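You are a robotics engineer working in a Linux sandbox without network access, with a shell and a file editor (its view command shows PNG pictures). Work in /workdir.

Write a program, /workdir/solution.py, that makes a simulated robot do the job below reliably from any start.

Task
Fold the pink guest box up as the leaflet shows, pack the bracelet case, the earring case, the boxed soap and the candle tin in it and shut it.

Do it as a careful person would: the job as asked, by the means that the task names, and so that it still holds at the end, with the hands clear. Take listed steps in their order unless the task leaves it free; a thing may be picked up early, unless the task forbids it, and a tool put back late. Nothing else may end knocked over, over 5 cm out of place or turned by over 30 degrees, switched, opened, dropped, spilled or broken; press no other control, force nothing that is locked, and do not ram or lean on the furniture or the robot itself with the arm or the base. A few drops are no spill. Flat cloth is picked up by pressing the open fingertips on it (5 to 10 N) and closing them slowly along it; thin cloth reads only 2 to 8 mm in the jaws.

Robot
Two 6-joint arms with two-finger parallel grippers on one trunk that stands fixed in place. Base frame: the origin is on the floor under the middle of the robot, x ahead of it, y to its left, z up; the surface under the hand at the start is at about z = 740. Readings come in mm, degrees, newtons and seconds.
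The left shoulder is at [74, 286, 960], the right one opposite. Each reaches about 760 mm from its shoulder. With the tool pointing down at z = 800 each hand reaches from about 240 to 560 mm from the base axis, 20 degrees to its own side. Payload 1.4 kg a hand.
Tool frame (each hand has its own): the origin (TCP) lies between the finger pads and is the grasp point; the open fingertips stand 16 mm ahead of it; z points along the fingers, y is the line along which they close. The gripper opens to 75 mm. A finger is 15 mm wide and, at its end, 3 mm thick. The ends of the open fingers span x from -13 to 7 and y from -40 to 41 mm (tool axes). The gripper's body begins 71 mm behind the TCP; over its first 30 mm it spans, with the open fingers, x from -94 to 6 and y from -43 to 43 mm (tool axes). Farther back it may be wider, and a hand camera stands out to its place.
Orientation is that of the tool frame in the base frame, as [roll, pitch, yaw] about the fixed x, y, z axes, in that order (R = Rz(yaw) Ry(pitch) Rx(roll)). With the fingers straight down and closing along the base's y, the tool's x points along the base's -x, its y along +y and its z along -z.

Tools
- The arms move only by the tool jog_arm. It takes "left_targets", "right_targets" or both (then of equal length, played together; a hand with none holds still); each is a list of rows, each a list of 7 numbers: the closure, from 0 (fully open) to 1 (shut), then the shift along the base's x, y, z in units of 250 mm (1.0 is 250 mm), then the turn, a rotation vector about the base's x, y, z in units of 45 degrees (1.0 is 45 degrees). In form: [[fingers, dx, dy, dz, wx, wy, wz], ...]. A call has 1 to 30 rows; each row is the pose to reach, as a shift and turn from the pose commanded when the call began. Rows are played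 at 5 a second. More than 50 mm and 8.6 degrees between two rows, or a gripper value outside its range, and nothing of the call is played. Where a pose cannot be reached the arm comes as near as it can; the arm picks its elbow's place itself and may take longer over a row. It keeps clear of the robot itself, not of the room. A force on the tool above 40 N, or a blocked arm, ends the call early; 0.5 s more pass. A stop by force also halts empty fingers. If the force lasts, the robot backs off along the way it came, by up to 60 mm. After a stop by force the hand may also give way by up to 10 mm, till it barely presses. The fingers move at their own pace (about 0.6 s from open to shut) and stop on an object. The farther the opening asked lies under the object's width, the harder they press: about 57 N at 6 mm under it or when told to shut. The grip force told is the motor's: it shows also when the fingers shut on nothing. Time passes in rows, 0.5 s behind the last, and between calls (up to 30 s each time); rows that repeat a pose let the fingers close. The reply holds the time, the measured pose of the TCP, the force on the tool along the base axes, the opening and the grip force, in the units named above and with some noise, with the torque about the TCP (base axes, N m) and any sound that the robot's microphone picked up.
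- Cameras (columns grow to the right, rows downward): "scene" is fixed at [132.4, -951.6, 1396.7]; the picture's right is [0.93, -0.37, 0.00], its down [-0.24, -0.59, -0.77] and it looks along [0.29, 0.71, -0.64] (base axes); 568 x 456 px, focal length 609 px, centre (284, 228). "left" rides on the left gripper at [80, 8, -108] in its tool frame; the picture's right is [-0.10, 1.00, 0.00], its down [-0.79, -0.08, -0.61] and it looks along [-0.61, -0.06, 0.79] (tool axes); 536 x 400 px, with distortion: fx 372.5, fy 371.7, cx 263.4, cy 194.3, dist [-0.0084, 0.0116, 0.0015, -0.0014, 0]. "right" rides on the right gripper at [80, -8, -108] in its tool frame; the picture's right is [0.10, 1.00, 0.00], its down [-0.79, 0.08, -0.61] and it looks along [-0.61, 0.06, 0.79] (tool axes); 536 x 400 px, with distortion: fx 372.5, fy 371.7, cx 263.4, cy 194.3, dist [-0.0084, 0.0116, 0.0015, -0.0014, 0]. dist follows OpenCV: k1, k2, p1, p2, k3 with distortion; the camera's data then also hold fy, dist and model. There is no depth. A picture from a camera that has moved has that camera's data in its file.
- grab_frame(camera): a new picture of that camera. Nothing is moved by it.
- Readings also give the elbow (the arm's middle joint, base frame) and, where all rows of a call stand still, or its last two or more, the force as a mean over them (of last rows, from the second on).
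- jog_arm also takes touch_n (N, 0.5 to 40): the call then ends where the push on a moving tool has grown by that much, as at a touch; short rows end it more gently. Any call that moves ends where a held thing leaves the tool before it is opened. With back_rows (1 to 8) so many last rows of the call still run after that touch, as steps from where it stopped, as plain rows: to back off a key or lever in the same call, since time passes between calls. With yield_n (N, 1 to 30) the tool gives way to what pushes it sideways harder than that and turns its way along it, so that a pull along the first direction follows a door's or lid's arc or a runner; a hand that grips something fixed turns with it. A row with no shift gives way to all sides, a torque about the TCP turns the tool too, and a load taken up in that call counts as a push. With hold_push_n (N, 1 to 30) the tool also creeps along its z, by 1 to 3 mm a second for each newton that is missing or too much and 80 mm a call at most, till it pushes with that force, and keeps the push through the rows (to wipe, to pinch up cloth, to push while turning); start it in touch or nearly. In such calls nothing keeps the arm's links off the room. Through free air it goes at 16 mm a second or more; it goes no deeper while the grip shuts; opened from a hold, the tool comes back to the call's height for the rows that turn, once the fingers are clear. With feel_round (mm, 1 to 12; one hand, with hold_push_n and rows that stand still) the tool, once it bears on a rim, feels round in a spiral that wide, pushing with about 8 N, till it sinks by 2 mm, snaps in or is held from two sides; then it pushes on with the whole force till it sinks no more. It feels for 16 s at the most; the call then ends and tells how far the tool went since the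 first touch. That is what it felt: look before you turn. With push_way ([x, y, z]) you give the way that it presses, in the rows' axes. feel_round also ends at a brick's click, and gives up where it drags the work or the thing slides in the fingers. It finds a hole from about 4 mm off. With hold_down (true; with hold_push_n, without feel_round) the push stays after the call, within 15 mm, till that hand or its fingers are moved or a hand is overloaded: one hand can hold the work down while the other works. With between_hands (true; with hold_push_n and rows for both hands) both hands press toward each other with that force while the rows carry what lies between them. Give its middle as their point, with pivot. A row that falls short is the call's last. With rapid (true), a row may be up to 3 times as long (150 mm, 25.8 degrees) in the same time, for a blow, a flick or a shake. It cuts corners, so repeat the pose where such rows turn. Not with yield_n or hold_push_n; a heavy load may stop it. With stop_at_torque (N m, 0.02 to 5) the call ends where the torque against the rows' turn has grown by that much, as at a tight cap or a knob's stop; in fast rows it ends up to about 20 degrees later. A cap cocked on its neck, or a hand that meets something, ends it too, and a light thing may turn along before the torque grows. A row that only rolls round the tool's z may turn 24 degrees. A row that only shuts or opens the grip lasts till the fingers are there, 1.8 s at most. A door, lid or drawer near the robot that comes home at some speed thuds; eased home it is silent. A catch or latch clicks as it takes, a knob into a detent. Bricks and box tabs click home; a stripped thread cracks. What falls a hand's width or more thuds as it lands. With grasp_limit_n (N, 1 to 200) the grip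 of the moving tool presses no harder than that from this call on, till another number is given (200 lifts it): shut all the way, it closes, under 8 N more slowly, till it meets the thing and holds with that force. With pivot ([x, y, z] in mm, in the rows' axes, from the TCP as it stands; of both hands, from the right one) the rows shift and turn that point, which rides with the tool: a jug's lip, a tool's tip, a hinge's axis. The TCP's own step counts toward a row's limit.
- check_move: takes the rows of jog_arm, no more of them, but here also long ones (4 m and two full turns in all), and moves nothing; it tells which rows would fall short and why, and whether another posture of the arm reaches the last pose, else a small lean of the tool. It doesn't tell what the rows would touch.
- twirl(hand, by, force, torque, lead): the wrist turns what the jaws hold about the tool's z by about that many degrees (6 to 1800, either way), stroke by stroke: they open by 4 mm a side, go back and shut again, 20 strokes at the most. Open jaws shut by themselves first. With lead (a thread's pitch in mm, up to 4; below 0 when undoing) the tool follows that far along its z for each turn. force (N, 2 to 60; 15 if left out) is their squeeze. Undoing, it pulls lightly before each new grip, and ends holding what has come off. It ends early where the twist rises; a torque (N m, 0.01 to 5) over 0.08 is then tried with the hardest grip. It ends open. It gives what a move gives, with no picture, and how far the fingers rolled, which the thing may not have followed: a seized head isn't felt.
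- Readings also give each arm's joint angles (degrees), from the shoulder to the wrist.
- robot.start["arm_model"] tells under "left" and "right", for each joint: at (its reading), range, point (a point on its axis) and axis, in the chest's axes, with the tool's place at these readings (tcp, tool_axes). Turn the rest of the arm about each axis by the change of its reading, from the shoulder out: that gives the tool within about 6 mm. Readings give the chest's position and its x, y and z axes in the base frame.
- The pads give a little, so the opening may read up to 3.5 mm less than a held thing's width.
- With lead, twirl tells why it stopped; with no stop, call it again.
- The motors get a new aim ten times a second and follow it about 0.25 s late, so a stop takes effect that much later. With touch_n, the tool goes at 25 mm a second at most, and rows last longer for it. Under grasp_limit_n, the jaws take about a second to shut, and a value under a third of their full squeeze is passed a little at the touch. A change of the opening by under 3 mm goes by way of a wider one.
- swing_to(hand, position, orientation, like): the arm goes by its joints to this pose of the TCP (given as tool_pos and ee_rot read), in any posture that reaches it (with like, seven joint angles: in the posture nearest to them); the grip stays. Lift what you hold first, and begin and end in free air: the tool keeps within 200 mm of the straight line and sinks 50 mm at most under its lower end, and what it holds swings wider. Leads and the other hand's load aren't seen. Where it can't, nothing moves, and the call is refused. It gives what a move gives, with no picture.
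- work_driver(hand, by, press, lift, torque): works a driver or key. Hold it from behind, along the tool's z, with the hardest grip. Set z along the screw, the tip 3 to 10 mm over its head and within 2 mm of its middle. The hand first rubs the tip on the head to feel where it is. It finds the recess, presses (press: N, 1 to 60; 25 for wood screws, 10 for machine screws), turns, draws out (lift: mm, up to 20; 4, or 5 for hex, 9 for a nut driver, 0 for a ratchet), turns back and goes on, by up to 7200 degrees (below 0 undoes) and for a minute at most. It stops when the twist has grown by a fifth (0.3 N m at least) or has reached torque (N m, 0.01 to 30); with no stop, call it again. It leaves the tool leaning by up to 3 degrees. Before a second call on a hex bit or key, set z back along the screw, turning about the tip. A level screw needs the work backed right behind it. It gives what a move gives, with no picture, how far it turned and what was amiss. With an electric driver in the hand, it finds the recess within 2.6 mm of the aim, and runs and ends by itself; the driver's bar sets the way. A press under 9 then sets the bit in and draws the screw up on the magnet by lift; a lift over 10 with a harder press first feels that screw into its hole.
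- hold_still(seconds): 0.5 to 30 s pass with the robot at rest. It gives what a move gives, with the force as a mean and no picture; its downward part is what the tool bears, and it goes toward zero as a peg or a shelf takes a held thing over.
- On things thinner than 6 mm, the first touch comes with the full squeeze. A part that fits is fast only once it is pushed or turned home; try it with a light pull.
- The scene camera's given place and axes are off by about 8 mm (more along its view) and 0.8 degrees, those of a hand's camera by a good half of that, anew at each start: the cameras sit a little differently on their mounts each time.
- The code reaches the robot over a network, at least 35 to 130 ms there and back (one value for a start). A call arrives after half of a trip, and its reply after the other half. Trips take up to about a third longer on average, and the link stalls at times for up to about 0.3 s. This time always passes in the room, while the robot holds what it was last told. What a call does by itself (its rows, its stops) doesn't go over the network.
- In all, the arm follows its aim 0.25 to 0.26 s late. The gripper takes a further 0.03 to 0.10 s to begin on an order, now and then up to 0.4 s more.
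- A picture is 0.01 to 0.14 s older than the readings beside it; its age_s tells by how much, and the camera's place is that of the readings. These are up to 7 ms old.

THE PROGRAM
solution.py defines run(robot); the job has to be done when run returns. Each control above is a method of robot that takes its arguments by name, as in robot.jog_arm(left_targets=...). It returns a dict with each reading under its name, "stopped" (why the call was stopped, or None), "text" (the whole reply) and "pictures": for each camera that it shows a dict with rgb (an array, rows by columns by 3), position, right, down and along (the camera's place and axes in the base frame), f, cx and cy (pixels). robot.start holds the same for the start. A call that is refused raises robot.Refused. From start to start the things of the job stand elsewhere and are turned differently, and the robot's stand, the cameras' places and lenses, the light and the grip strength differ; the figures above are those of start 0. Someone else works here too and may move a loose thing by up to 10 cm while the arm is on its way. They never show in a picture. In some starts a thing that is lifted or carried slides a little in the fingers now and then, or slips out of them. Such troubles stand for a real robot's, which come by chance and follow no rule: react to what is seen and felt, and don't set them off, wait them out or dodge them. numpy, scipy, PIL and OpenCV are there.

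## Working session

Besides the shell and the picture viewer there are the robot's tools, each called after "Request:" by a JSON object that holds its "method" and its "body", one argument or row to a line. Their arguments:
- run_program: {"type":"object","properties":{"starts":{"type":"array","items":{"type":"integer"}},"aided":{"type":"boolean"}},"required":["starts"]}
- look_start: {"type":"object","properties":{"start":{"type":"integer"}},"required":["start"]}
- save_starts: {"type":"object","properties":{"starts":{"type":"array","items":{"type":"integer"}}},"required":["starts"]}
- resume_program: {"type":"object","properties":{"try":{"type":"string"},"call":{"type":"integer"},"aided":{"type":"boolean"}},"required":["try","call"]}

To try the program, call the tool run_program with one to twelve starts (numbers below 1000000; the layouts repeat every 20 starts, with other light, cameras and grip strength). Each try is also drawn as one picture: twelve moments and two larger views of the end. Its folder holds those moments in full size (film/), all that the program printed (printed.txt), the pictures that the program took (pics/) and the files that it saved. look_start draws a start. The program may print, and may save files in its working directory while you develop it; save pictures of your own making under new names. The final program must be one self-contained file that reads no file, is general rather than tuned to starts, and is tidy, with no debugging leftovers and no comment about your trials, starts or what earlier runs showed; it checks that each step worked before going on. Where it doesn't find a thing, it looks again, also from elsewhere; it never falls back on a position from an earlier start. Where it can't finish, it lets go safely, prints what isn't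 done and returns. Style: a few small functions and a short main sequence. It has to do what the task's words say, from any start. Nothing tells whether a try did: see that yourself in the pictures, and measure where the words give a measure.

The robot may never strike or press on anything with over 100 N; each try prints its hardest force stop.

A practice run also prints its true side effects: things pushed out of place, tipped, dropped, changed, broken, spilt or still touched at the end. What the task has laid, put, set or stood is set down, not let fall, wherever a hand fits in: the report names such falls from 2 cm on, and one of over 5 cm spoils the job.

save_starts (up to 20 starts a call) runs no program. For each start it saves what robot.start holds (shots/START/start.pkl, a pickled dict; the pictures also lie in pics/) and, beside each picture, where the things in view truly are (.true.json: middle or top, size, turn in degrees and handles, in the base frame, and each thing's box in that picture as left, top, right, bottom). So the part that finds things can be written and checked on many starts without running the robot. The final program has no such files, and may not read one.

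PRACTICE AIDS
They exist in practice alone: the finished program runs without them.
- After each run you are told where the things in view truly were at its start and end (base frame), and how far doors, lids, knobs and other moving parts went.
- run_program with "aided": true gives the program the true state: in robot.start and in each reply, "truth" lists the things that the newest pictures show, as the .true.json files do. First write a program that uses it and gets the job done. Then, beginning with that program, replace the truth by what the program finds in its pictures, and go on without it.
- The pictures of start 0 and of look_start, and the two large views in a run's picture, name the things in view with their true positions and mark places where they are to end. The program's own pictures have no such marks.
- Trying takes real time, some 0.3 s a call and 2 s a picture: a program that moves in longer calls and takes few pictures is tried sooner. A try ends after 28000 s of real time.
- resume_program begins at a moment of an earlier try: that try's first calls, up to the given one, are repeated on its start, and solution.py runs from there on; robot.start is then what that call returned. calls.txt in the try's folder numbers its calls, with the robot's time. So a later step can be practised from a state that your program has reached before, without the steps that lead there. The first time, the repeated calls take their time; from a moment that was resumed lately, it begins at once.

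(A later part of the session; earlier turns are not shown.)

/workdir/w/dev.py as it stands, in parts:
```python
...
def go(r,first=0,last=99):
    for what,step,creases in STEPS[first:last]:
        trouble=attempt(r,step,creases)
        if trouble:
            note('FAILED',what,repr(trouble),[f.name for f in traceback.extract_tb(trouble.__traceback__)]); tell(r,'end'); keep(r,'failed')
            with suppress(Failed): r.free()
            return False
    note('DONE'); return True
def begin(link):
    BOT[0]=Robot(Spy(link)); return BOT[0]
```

```bash
cd /workdir; cat p/e_fold.py; ps aux | grep dry | head; cat /tmp/d0.txt | tail -5
```

```text
# ---------------------------------------------------------------- folding

KEEPS = .58  # share of its bend that a crease keeps
HALF_ROLLED = {'front': 51., 'ridge': 45., 'inner': 55.}  # how the front wall stands if it is rolled but not locked


def crease(box, name, along):
    """A point on a panel's crease, the level direction away from it, and the panel's length."""
    parent, at, out, outline = PANELS[name]
    R, t = box.frames()[parent]
    length = 51. if name == 'inner' else ((outline - at) @ out).max()
    return R @ (at + abs(np.cross(out, Z)) * along) + t, R @ out, length


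def slope(box, name):
    return box.bend[name] + (box.bend['ridge'] + box.bend['front'] if name == 'inner' else 0)


def holds_at(box, spots, swept=FAR_OFF):
    """Ways for a hand to press the blank down, on spots given as (x, y toward the hand's own side)."""
    def holds(arm):
        aims = [Aim(box.place(x, -y * arm.sign, 0), down(yaw * arm.sign, tilt, toward * arm.sign), 0., -20 * Z)
                for (x, y), tilt, toward, yaw in product(spots, (20, 32, 44), (90, 55), (0, 50, 90))]
        return [aim for aim in aims if hand_gap(aim, swept) > 10]
    return holds


def press(robot, arm, hold):
    loose = hold._replace(force=NONE)
    robot.fly(arm, raised(hold, hold.p[2] + 12))
    robot.move(arm, loose._replace(rows=2), hold)


def flick_aims(box, name, along, face, top, push):
    """One fingertip presses inside the crease, the other squeezes the edge, and the hand tilts about the first."""
    at, out, length = crease(box, name, along)
    upright = down(atan2(out[1], out[0]) + face)
    s, edge = -np.sign(upright[:, 1] @ out), length * cos(slope(box, name))
    inside = min(67 - edge, 20)

    def aim(z, tilt, width, force, rows):
        R = turn(np.cross(out, Z) * tilt) @ upright
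        return Aim(at - out * inside + Z * z - R[:, 1] * s * width / 2, R, width, -force * Z,
                   s * (width / 2 - 6.5 * (tilt < 0)), rows)

    span = edge + inside
    return [aim(15, -2.5, OPEN, 0, 0), aim(0, -2.5, OPEN, 0, 3), aim(0, -2.5, OPEN, push, 3), aim(0, -2.5, span, push, 3),
            *[aim(0, tilt, span - tilt / 5, push, 1) for tilt in (top * .27, top * .63, top)],
            aim(0, top * .7, span - 6, push, 2), aim(0, 15, OPEN, push, 3), aim(0, 5, OPEN, 0, 3)]


def flick(robot, arm, aims):
    robot.fly(arm, aims[0])
    robot.move(arm, *aims[1:3])
    robot.shut(arm, 13, aims[3])
    tell(robot, 'edge', arm)
    robot.play(arm, [(q, 0.) for q, _ in robot.trace(arm, aims[3], aims[4:7])], rapid=True)
    robot.wait(1)
    tell(robot, 'held', arm)
    if robot.width(arm) > 32:
        robot.wait(2.5)
    arm.aim = aims[6]._replace(width=robot.width(arm))
    robot.move(arm, aims[7]._replace(width=min(OPEN, arm.aim.width + 4)), *aims[8:])


def lift(robot, name, least, arms, alongs, tops=(33,)):
    """Flicks a flat panel up until it stays so high that a finger can get at its edge."""
    box, push = robot.box, 18
    for tries in range(12):
        if slope(box, name) >= max(least - tries, 12):
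            return
        at, out, length = crease(box, name, 0)
        clear(robot, np.array([at + out * (length + d) + np.cross(out, Z) * a for d in (5, 20, 32) for a in range(-35, 36, 10)]))
        plans = [(arm, flick_aims(box, name, -along * arm.sign, face * arm.sign, top, push))
                 for top, arm, along, face in product(tops, arms, alongs, (90, -90))]
        arm, aims, _ = robot.choose(plans, robot.things(False))
        try:
            flick(robot, arm, aims)
        except HeldUp:
            push = max(push - 2.5, 12)
            robot.free()
        box.bend[name] = max(box.bend[name], 12.)
        see(robot, arm, name)
    raise Failed(f'the {name} would not come up')


def push_aim(at, out, length, angle, R, finger, deep, force, width=OPEN):
    """A fingertip, `finger` mm from the hand's middle along `out`, pushes a panel that stands at an angle."""
    along, normal = out * cos(angle) + Z * sin(angle), Z * cos(angle) - out * sin(angle)
    on_face = np.clip((angle - 70) / 40, 0, 1)
    point = (length * along - deep * Z) * (1 - on_face) + ((length - 10) * along - CARD / 2 * normal) * on_face
    s = np.sign(R[:, 1] @ out)
    return Aim(at - Z * CARD / 2 + point - R[:, 1] * s * finger, R, width,
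               force * normal - np.interp(angle, [0, 30, 70, 100], [7, 5, 2, 0]) * along, s * finger, 1)


def sweep_aims(box, name, along, face, top):
    """The pad of the outer finger pushes a raised panel over, and eases it back."""
    at, out, length = crease(box, name, along)
    R, first = down(atan2(out[1], out[0]) + face), max(14, box.bend[name] - 8)

    def aim(angle, share=1.):
        shove = np.interp(angle, [138, 155], [0, 13]) if 'side' in name else 0
        pushing = push_aim(at, out, length, angle, R, OPEN / 2, 12, 1 + angle / 26 + shove)
        return pushing._replace(force=pushing.force * share)

    start = aim(first, 0)
    return ([start._replace(p=start.p + out * 8), start, aim(first)._replace(rows=3)]
            + [aim(a) for a in (*np.arange(5, 60, 5), *np.linspace(62, top - 14, int(top / 7) - 10),
                                *np.linspace(top - 10, top, 4)) if a > first]
            + [aim(top * (1 + share) / 2, share) for share in np.linspace(1, 0, 8)])


def sweep(robot, name, alongs, spots, top):
    """Folds a raised panel far over and holds it there, while the other hand holds the blank down."""
    box = robot.box
    plans = [(arm, sweep_aims(box, name, -along * arm.sign, face * arm.sign, top))
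             for arm, along, face in product((robot.right, robot.left), alongs, (90, -90))]
    swept = np.vstack([box.rims(family(name), **{name: bend}) for bend in (90, (90 + top) / 2, top)])
    arm, aims, hold = robot.choose(plans, robot.things(False), holds_at(box, spots, swept))
    robot.park(robot.other(arm))
    robot.fly(arm, aims[0])
    press(robot, robot.other(arm), hold)
    robot.move(arm, *aims[1:-7])
    tell(robot, 'top', arm)
    robot.wait(4)
    robot.move(arm, *aims[-7:])
    box.bend.update({**dict.fromkeys(family(name), -30.), name: top * KEEPS})
    robot.park(robot.other(arm))
    see(robot, arm, *family(name))


def is_set(box, name, top):
    """Whether a crease keeps about as much as it should after being folded to an angle."""
    return box.bend[name] > top * KEEPS - 9


def fold_up(robot, name, alongs, spots, top):
    """Folds a flat panel so far over that it springs back to upright."""
    for least in (16, 22, 22):
        lift(robot, name, least, (robot.right, robot.left), alongs)
        sweep(robot, name, alongs, spots, top)
        if is_set(robot.box, name, top):
            return
    raise Failed(f'the {name} would not stay up')


def ear_aims(box, name, face, first, top):
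    """The jaws pinch an ear from above, turn it far in and bring it back to square."""
    side, end = np.sign(PANELS[name][1][:2])

    def aim(angle, width=0.):
        spin = side * end * angle
        return Aim(box.place(side * 87, end * 88, 34) + turn(Z * spin) @ box.way(0, end * 42, 0),
                   down(box.yaw + face + spin), width, rows=1)

    now = box.bend[name]
    start = aim(now + first, 45.)._replace(p=aim(now).p + box.way(side * 4, 0, 0))
    return ([start] + [aim(a) for a in np.linspace(now + first, top, int((top - now - first) / 7.4) + 2)]
            + [aim(a) for a in np.linspace(top, top * KEEPS, 10)[1:]])


def turn_ear(robot, arm, name, spots, top):
    """Turns an ear in; False if the jaws missed it.  The other hand holds the blank down, and stays if it does so already."""
    box, other = robot.box, robot.other(arm)
    plans = [(arm, ear_aims(box, name, face, first, top)) for first, face in product(range(0, 70, 8), (90, -90))]
    try:
        _, aims, hold = robot.choose(plans, holds=None if other.aim.force.any() else holds_at(box, spots), least=9)
    except NoRoom:
        robot.park(other)
        _, aims, hold = robot.choose(plans, holds=holds_at(box, spots))
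    if hold:
        robot.fly(arm, robot.highest(arm, aims[0], 90))
        press(robot, other, hold)
    robot.fly(arm, aims[0])
    note('   ear', len(aims), round(heading(aims[0].R @ down())))
    tell(robot, 'at', arm)
    robot.shut(arm, 20, aims[1]._replace(rows=4))
    tell(robot, 'pinch', arm)
    if robot.width(arm) > 1:
        robot.move(arm, *aims[2:-9])
        tell(robot, 'top', arm)
        robot.wait(3.5)
        robot.move(arm, *aims[-9:])
    pinched = robot.width(arm) > 1
    robot.move(arm, *[arm.aim._replace(width=24.)] * 2)
    box.bend[name] = top * KEEPS if pinched else box.bend[name]
    return pinched


def fold_ears(robot, arm, end, spots, top):
    names = [f'{side} {end} ear' for side in ('far', 'near')]
    robot.park(robot.other(arm))
    see(robot, arm, 'far side', 'near side', *names)
    for name, _ in product(names, range(4)):
        if not is_set(robot.box, name, top) and not turn_ear(robot, arm, name, spots, top):
            see(robot, arm, PANELS[name][0], name)
    robot.park_both(arm)
    if not all(is_set(robot.box, name, top) for name in names):
        raise Failed(f'the {end} ears would not stay in')


def good_place(robot, areas, least, most):
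    """The box as it should lie: square, in one of some areas, and from least to most mm ahead of where it first lay."""
    box, B = robot.box, robot.right.to_world()[0]
    here = robot.in_base(robot.right)[:2]
    first = here - X[:2] * (box.at @ B[:, 0])
    ranges = [(vec(max(x0, first[0] + least), y0), vec(min(x1, first[0] + most), y1)) for x0, x1, y0, y1 in areas]
    goals = [(np.clip(first, low + 4, np.maximum(low, high - 4)), max(low[0] - high[0], 0)) for low, high in ranges]
    goal, _ = min(goals, key=lambda goal: norm((goal[0] - first) * (1, 1.5)) + 20 * goal[1])
    if norm(goal - here) < 6 or any(((low - 3 < here) & (here < high + 3)).all() for low, high in ranges):
        goal = here
    return box.varied((*(box.at[:2] + B[:2, :2] @ (goal - here)), np.clip(0, heading(B) - 3, heading(B) + 3)), ())


def bring(robot, areas, least=-115, most=100):
    """Slides the box by a standing side to a good place."""
    box = robot.box
    for tries in range(4):
        goal = good_place(robot, areas, least, most)
        shift, sides = goal.at - box.at, [name for name in ('far side', 'near side') if box.bend[name] > 60]
        if not sides or norm(shift) < 1 and abs(goal.yaw - box.yaw) < 3 + tries:
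            return
        note('bring', robot.in_base(robot.right)[:2], shift, round(goal.yaw - box.yaw))
        clear(robot, np.vstack([box.rims() + (goal.rims() - box.rims()) * k for k in np.linspace(.2, 1, 8)]))
        goal.at = goal.at + shift * 4 / (norm(shift) + 4)
        plans = [(arm, [Aim(state.place(np.sign(PANELS[side][1][0]) * 88, y, 18), down(state.yaw + face), 36.) for state in (box, goal)])
                 for arm, y, side, face in product((robot.right, robot.left), (-55, -20, 20), sides, (90, -90))]
        arm, (start, end), _ = robot.choose(plans)
        robot.fly(arm, start)
        robot.shut(arm, 20)
        robot.move(arm, end._replace(width=0.), end._replace(width=0., rows=1), end._replace(rows=2), pace=8)
        box.at, box.yaw = box.at + shift, goal.yaw
        see(robot, arm, *sides)


def lift_inner_wall(robot, least):
    lift(robot, 'inner', least, (robot.left, robot.right), (-8, 8), (42, 37, 33))


def roll_aims(box, x, face):
    """One fingertip rolls the inner wall up and over while the other stands the front wall up; then they squeeze."""
    out, hinge, first = box.way(0, 1, 0), box.place(x, 91.6, 0), box.bend['ridge'] + box.bend['inner'] - 3
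    # bend of the front wall and of the roll, tilt and opening of the hand, force on the inner and on the front wall
    if box.bend['front'] < 25:
        first = np.clip(first, 12, 24)
        stages = [(0, first, 0, 0, .6, 0), (6, 36, 3, 0, 1, 0), (14, 48, 12, 0, 1.3, 0), (24, 58, 25, 0, 1.7, 0),
                  (35, 66, 38, 25, 2.5, 0), (50, 66, 44, 58, 2, 0), (68, 60, 44, 57, 1.2, 1.2), (81, 58, 44, 56, 1, 2),
                  (82, 80, 30, 54, 2, 1)]
    else:
        stages = [(box.bend['front'], first - 12, 28, 70, 0, 0), (box.bend['front'], first, 28, 66, 1, 0),
                  (70, max(first, 85), 22, 56, 2, 1.2)]
    stages, aims = np.array(stages + [(83, 105, 8, 52, 4, 1), (85, 132, 0, 42, 5, 3), (88, 160, 0, 24, 5, 5)]), []
    for k in np.arange(0, len(stages) - .9, 1 / 3):
        wall, roll, tilt, width, inner, front = (np.interp(k, range(len(stages)), column) for column in stages.T)
        R, finger = down(box.yaw + face, tilt, box.yaw - 90), -width / 2 - np.interp(wall + roll, [15, 162, 217], [4, 2, 0])
        ridge = hinge + 53 * (out * cos(wall) + Z * sin(wall)) + 6.7 * (out * cos(wall + roll / 2) + Z * sin(wall + roll / 2))
        aim = push_aim(ridge, out, 52, wall + roll, R, finger, 10, inner, width)
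        aims.append(aim._replace(force=aim.force * (.6 if wall < 35 else 1) + front * (Z * cos(wall) - out * sin(wall))))
    start = aims[0]._replace(force=NONE)
    return [start._replace(p=start.p + out * 8 * (start.width == 0)), start, aims[0]._replace(rows=2)] + aims


def lock_front(robot, arm, x):
    """Squeezes the double wall at its foot and drags the tabs down into their slots."""
    def aim(y, z, width, push, rows):
        return Aim(robot.box.place(x, y, z), arm.aim.R, width, -push * Z, rows=rows)

    robot.move(arm, aim(79, 5, 28, 3, 5), aim(79, 0, 28, 10, 5))
    for squeeze, rise in ((8, 20), (10, 15), (10, 11), (12, 15)):
        robot.move(arm, aim(80, rise + 2, 28, 0, 6))
        robot.shut(arm, 200, aim(88, rise, 0, 0, 4))
        tell(robot, 'shut', arm)
        robot.shut(arm, squeeze, aim(88, rise, 0, 0, 5), aim(88, 2, 0, 20, 12))
        tell(robot, 'down', arm)
        robot.shut(arm, squeeze, aim(88, 4, 0, 0, 4))
        if robot.clicks >= 2:
            return


def roll_front(robot):
    box, arm, robot.clicks = robot.box, robot.left, 0
    if box.bend['front'] < 25:
        box.bend.update(front=0., ridge=0.)
        see(robot, arm, 'inner')
        lift_inner_wall(robot, 12)
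    plans = [(arm, roll_aims(box, x, face)) for x, face in product((-15, 10), (0, 180))]
    _, aims, hold = robot.choose(plans, robot.things(False), holds_at(box, [(-15, 55), (-15, 40), (-15, 70)]))
    robot.park(robot.right)
    robot.fly(arm, aims[0])
    press(robot, robot.right, hold)
    box.bend.update(HALF_ROLLED)
    try:
        robot.move(arm, *aims[1:])
        tell(robot, 'rolled', arm)
        lock_front(robot, arm, (aims[-1].p - box.at) @ box.way(1, 0, 0))
    finally:
        robot.move(arm, arm.aim._replace(width=OPEN, force=NONE, rows=4))
    if not robot.clicks:
        raise Failed('the tabs did not click home')


def fold_front(robot):
    """Rolls the front wall over the ears, locks it and presses its top down."""
    box, arm = robot.box, robot.left
    if box.bend['front']:
        see(robot, arm, 'front', 'inner')
    if box.bend['front'] < 76:
        roll_front(robot)
    box.bend.update(front=90., ridge=90., inner=90.)
    ridge = Aim(box.place(0, 86, 54), down(box.yaw - 90), 0.)
    robot.park(robot.right)
    press(robot, arm, ridge._replace(force=-25 * Z))
    robot.move(arm, ridge._replace(rows=4))
    see(robot, arm, 'front')
    if box.bend['front'] < 76:
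        box.bend.update(HALF_ROLLED)
        raise Failed('the front wall did not lock')


def raise_aims(box, side, lean):
    """The jaws pinch a wing lightly, as a pivot, and swing the lid up until the back wall stands."""
    def aim(k, width=0.):
        R = down(box.yaw + 90, lean * (2 * k - 1), box.yaw - 90)
        return Aim(box.point('lid', side * 82.2, -255, 34, back=88 * k, lid=-6 * k) + R[:, 2] * 12, R, width)

    return [aim(0, 36.)] + [aim(k) for k in np.linspace(0, 1, 13)]


def front_aim(box, y, z, force=NONE, lean=22):
    """The closed fingertips over the middle of the front wall, the hand leaning away from the lid."""
    return Aim(box.place(0, y, z), down(box.yaw, lean, box.yaw - 90), 0., force)


def raise_lid(robot):
    box, arm = robot.box, robot.right
    plans = [(arm, raise_aims(box, side, lean)) for lean, side in product((15, 8), (1, -1))]
    _, aims, hold = robot.choose(plans, holds=lambda _: [front_aim(box, 88, 54, -14 * Z, 32)])
    robot.fly(arm, aims[0])
    press(robot, robot.left, hold)
    robot.shut(arm, 12)
    robot.move(arm, *aims[2:-1], aims[-1]._replace(force=box.way(0, 2, 0)))
    tell(robot, 'up', arm)
    robot.wait(3.5)
    robot.move(arm, *aims[-2:6:-1], aims[7]._replace(width=30., rows=5))
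    tell(robot, 'rest', arm)
    box.bend.update(back=32., lid=0.)
    robot.park(robot.left)
    see(robot, arm, 'back', 'lid')
    if box.bend['back'] + box.bend['lid'] < 18:
        raise Failed('the back wall would not stay up')


def lid_aim(box, slope, press=0., lean=48):
    """The closed fingertips come under the end of the lid, slide toward its hinge and push it over."""
    lid = np.interp(slope, [50, 70, 88, 102, 124, 180], [0, 8, 14, 20, 34, 90])
    reach = np.interp(slope, [62, 86, 135, 157], [150, 55, 55, 90])
    R = down(box.yaw, np.interp(slope, [40, 70, 86, 120], [lean, 48, 48, 40]), box.yaw + 90)
    under = box.point('lid', 0, -318, -7, back=slope - lid, lid=lid) + R[:, 2] * 25
    on_face = box.point('lid', 0, -145 - reach, -5, back=slope - lid, lid=lid)
    share = np.clip((slope - 50) / 12, 0, 1)
    force = np.interp(slope, [45, 90, 135, 157], [0, 1.5, 3, 2]) + press
    return Aim(under + (on_face - under) * share, R, 0., box.way(0, sin(slope), cos(slope)) * force)


def lift_aims(box, lean):
    """The hand comes down behind the lid and lifts it until it is about upright."""
    first = box.bend['back'] + box.bend['lid']
    start = lid_aim(box, first - 6, lean=lean)._replace(force=NONE)
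    behind = start._replace(p=start.p - box.way(0, 45, -15))
    above = raised(behind, box.rims()[:, 2].max() + 25)._replace(R=down(box.yaw, 10, box.yaw + 90))
    return [above, behind, start] + [lid_aim(box, a, lean=lean) for a in np.arange(first, 90, 6)]


def tuck_flap(robot):
    """The left fingertip bends the flap in behind the front wall while the right hand presses the lid down."""
    box, left, right = robot.box, robot.left, robot.right
    robot.move(left, front_aim(box, 88, 54, lean=32), front_aim(box, 88, 66, lean=30),
               front_aim(box, 77, 65, box.way(0, -3, 0)), pace=6)
    tell(robot, 'guide', left)
    robot.move(right, lid_aim(box, 160, 2), lid_aim(box, 166, 6), lid_aim(box, 170, 11), pace=4)
    tell(robot, 'tuck', right)
    robot.move(left, front_aim(box, 104, 70))
    robot.move(right, lid_aim(box, 180, 12), pace=5)
    tell(robot, 'lid', right)
    robot.move(left, *(front_aim(box, *spot) for spot in ((104, 95), (68, 95), (68, 56), (68, 56, -14 * Z))))
    tell(robot, 'shut', left)
    robot.wait(4)
    robot.move(right, lid_aim(box, 178, -2), robot.highest(right, lid_aim(box, 180), 120))
    robot.move(left, front_aim(box, 68, 56), front_aim(box, 68, 120))


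def shut_lid(robot):
    """The right hand pushes the lid over while the left one holds the box."""
    box, left, right = robot.box, robot.left, robot.right
    see(robot, right, 'back', 'lid')
    if box.bend['back'] + box.bend['lid'] < 18:
        raise_lid(robot)
    first = box.bend['back'] + box.bend['lid']
    _, aims, _ = robot.choose([(right, lift_aims(box, lean)) for lean in (48, 41, 34, 28)], enough=14)
    robot.fly(right, aims[0])
    press(robot, left, front_aim(box, 88, 54, -14 * Z, 32))
    robot.move(right, *aims[1:])
    tell(robot, 'up', right)
    box.bend.update(back=55., lid=50.)
    robot.move(right, *[lid_aim(box, a) for a in np.arange(92, 153, 6) if a > min(first, 150)], pace=7)
    tell(robot, 'over', right)
    tuck_flap(robot)
    box.bend.update(dict.fromkeys(family('back'), 90.))
    robot.park(right)
    see(robot, left, 'back', 'lid')
    robot.park(left)
    if box.bend['back'] + box.bend['lid'] < 174:
        raise Failed('the lid did not stay shut')


agent     7773  0.0  0.0   4320  2632 ?        S    00:14   0:00 grep dry
```

```bash
cd /workdir; cat > solution.py <<'E'
import sys; sys.path.insert(0,'/workdir/w'); import dev
def run(link): dev.go(dev.begin(link))
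E
cat w/dry.py; for i in $(seq 50); do [ -f /tmp/bash_jobs.1000/ace624b600b3/rc ] && break; sleep 10; done; cat /tmp/d0.txt /tmp/d1.txt | grep -v -e pick -e 'bring \[' -e 'in the way' -e '^  t ' | head -100
```

```text
"""kinematic dry run: python3 w/dry.py START..."""
import sys,os,time; os.makedirs('/tmp/dry',exist_ok=True); os.chdir('/tmp/dry'); sys.path.insert(0,'/workdir/w')
from dev import *
import dev,lay,kin
class Fake:
    class Refused(Exception): pass
    def __init__(s,n):
        s.start=pickle.load(open(f'/workdir/shots/{n}/start.pkl','rb')); s.start['truth']=list(lay.truth(n).values())
        s.r={**s.start,'text':'','stopped':None,'t':0}; s.cmd={h:kin.pose(s.r,h) for h in kin.SIGN}; s.bot=None
    def set(s,h,p,R,q):
        s.cmd[h]=(p,R); s.r=dict(s.r); s.r[h+'_tool_pos']=list(p); s.r[h+'_ee_rot']=list(Rotation.from_matrix(R).as_euler('xyz',degrees=True)); s.r[h+'_joint angles']=list(np.insert(q,2,0))
    def swing_to(s,hand,position,orientation,like): s.set(hand,vec(*position),Rotation.from_euler('xyz',orientation,degrees=True).as_matrix(),np.delete(like,2)); return s.r
    def jog_arm(s,left_targets=None,right_targets=None,rapid=False,**kw):
        for h,rows in (('left',left_targets),('right',right_targets)):
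            if not rows: continue
            p0,R0=s.cmd[h]; arm=getattr(s.bot,h); other=s.bot.other(arm); worst=np.full(4,999.); things=s.bot.things(); fn=[f.name for f in traceback.extract_stack() if '/p/' in f.filename]
            for i,w in enumerate(rows):
                p=p0+np.array(w[1:4])*250; R=turn(np.array(w[4:])*45)@R0; q,e=arm.angles(p,R); e=min(e,(q-LOWEST).min(),(HIGHEST-q).min())
                b=np.array([[arm.balls(q,75*(1-w[0]))]*2]); tp,tR=arm.tool(q)
                hg=hand_gap(Aim(tp+tR@TIP,tR,75*(1-w[0])),things) if 'fly' in fn and 2<i<len(rows)-3 else 99
                worst=np.minimum(worst,[e,arm.room(b),arm_gap(b,s.bot.lying(other)),hg]) if 'fly' in fn else np.minimum(worst,[e,99,arm_gap(b,s.bot.lying(other)),99])
            if worst[0]<-1 or worst[1:3].min()<-3 or worst[3]<-1: print('TIGHT',fn[1:-1],h,worst.round(0))
            q2=arm.solve(arm.aim._replace(force=NONE))[1] if arm.aim.force.any() else q; s.set(h,*arm.pose(q2),q2); s.cmd[h]=(p,R); s.r[h+'_width']=max(75*(1-w[0]),s.item if w[0]==1 and ('pick_up' in fn or 'put_down' in fn) else 2.5*('turn_ear' in fn)); s.r[h+'_finger_force']=50; s.r['t']+=len(rows)/5+.6; s.r['text']='click click' if 'lock_front' in fn else ''
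        return s.r
    def hold_still(s,seconds): s.r['t']+=seconds; return {**s.r,'text':'','left_width':45,'right_width':45}
def take(robot,arm): robot.link.r.r['t']+=2
dev.fit_box=lambda box,views,names:(box,1)
def tk(robot,arm):
    robot.link.r.r['t']+=2; v=type('V',(),{})(); v.p=arm.aim.p+arm.aim.R@(arm.mount[0]-TIP); return v
dev.take=tk; dev.fit_item=lambda *a:True; dev.seen=lambda *a:0
def find(r):
    for it in r.items:
        if it.at is None: it.at,it.R,_=item_truth(MEM,r.true_base,it.name)
dev.find_items=find; STEPS[1]=('items',find,None)
pu=dev.pick_up
def pick_up(robot,arm,item,pick):
    robot.link.r.item=item.size[1]; print('  pick',item.name,arm.name,item.at,round(heading(pick.R@down())),round(np.degrees(np.arccos(-pick.R[2,2]))),pick.width); return pu(robot,arm,item,pick)
dev.pick_up=pick_up
dev.note=lambda *a: a[0][:3] in('   ','KEP') or print(' ',*a,[f.name for f in traceback.extract_stack() if '/p/' in f.filename][1:-1] if a[0]=='room' else '')
for n in map(int,sys.argv[1:]):
    MEM.clear(); f=Fake(n); r=Robot(Spy(f)); f.bot=r; t=MEM['pink guest box']; c=vec(*t['centre'][:2],752); r.true_base=turn(Z*(t['yaw']%360-180)),c; print('START',n,c[:2]); t0=time.time()
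    for a in (r.left,r.right): a.base=r.true_base; a.errors=np.zeros(24); r.settle(a); r.swing(a,r.rest(a))
    go(r,1); print('  t',round(f.r['t']),round(time.time()-t0))
START 0 [ 433. -181.]
  room right 6.26 ['raise_lid']
  DONE 
START 1 [ 348. -128.]
  room right 6.26 ['raise_lid']
  room left 1.91 ['pack_all', 'pack', 'shift_item']
  DONE 
START 2 [458.  10.]
  room right 6.26 ['raise_lid']
  room None -inf ['pack_all', 'pack', 'shift_item']
  DONE 
START 3 [ 298. -178.]
  room right 6.26 ['raise_lid']
  DONE 
START 4 [ 282. -139.]
TIGHT ['fold_sides', 'fold_up', 'sweep', 'move'] left [10. 99. -4. 99.]
TIGHT ['fold_sides', 'fold_up', 'sweep', 'move'] left [22. 99. -4. 99.]
  room right 4.94 ['fold_back_ears', 'fold_ears', 'turn_ear']
  room right 4.94 ['fold_back_ears', 'fold_ears', 'turn_ear']
  room left 4.92 ['fold_front_ears', 'fold_ears', 'turn_ear']
  room left 4.92 ['fold_front_ears', 'fold_ears', 'turn_ear']
  room left -17.47 ['fold_front_ears', 'fold_ears', 'turn_ear']
  room right 6.26 ['raise_lid']
  DONE 
START 5 [ 435. -194.]
  room right 6.26 ['raise_lid']
  DONE 
START 6 [448. -28.]
  room right 6.26 ['raise_lid']
  DONE 
START 7 [ 437. -130.]
  room right 6.26 ['raise_lid']
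  DONE 
START 8 [346. -79.]
  room right 6.26 ['raise_lid']
  room left 1.87 ['pack_all', 'pack', 'shift_item']
  DONE 
START 9 [448. -28.]
  room right 6.26 ['raise_lid']
  DONE 
START 10 [439.   9.]
  room right 6.76 ['fold_wings_and_flap', 'fold_up', 'lift']
  room right 6.76 ['fold_wings_and_flap', 'fold_up', 'lift']
  room right 6.76 ['fold_wings_and_flap', 'fold_up', 'lift']
  room right 6.76 ['fold_wings_and_flap', 'fold_up', 'lift']
  room right 6.26 ['raise_lid']
  room None -inf ['pack_all', 'pack', 'shift_item']
  DONE 
START 11 [ 290. -166.]
  room left -18.97 ['fold_front_ears', 'fold_ears', 'turn_ear']
  room right 6.26 ['raise_lid']
  DONE 
START 12 [493. -57.]
  room right 6.26 ['raise_lid']
  DONE 
START 13 [398. -78.]
  room right 6.26 ['raise_lid']
  DONE 
START 14 [447. -57.]
  room right 6.26 ['raise_lid']
  DONE 
START 15 [493.  45.]
  room right 6.24 ['raise_lid']
  room None -inf ['pack_all', 'pack', 'shift_item']
  DONE 
START 16 [448.  21.]
  room right 6.26 ['raise_lid']
  DONE 
START 17 [348. -28.]
  room right 6.26 ['raise_lid']
  DONE 
START 18 [444. -57.]
  room right 6.26 ['raise_lid']
  DONE 
START 19 [498. -78.]
  room right 6.26 ['raise_lid']
  room None -inf ['pack_all', 'pack', 'shift_item']
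  DONE 
```

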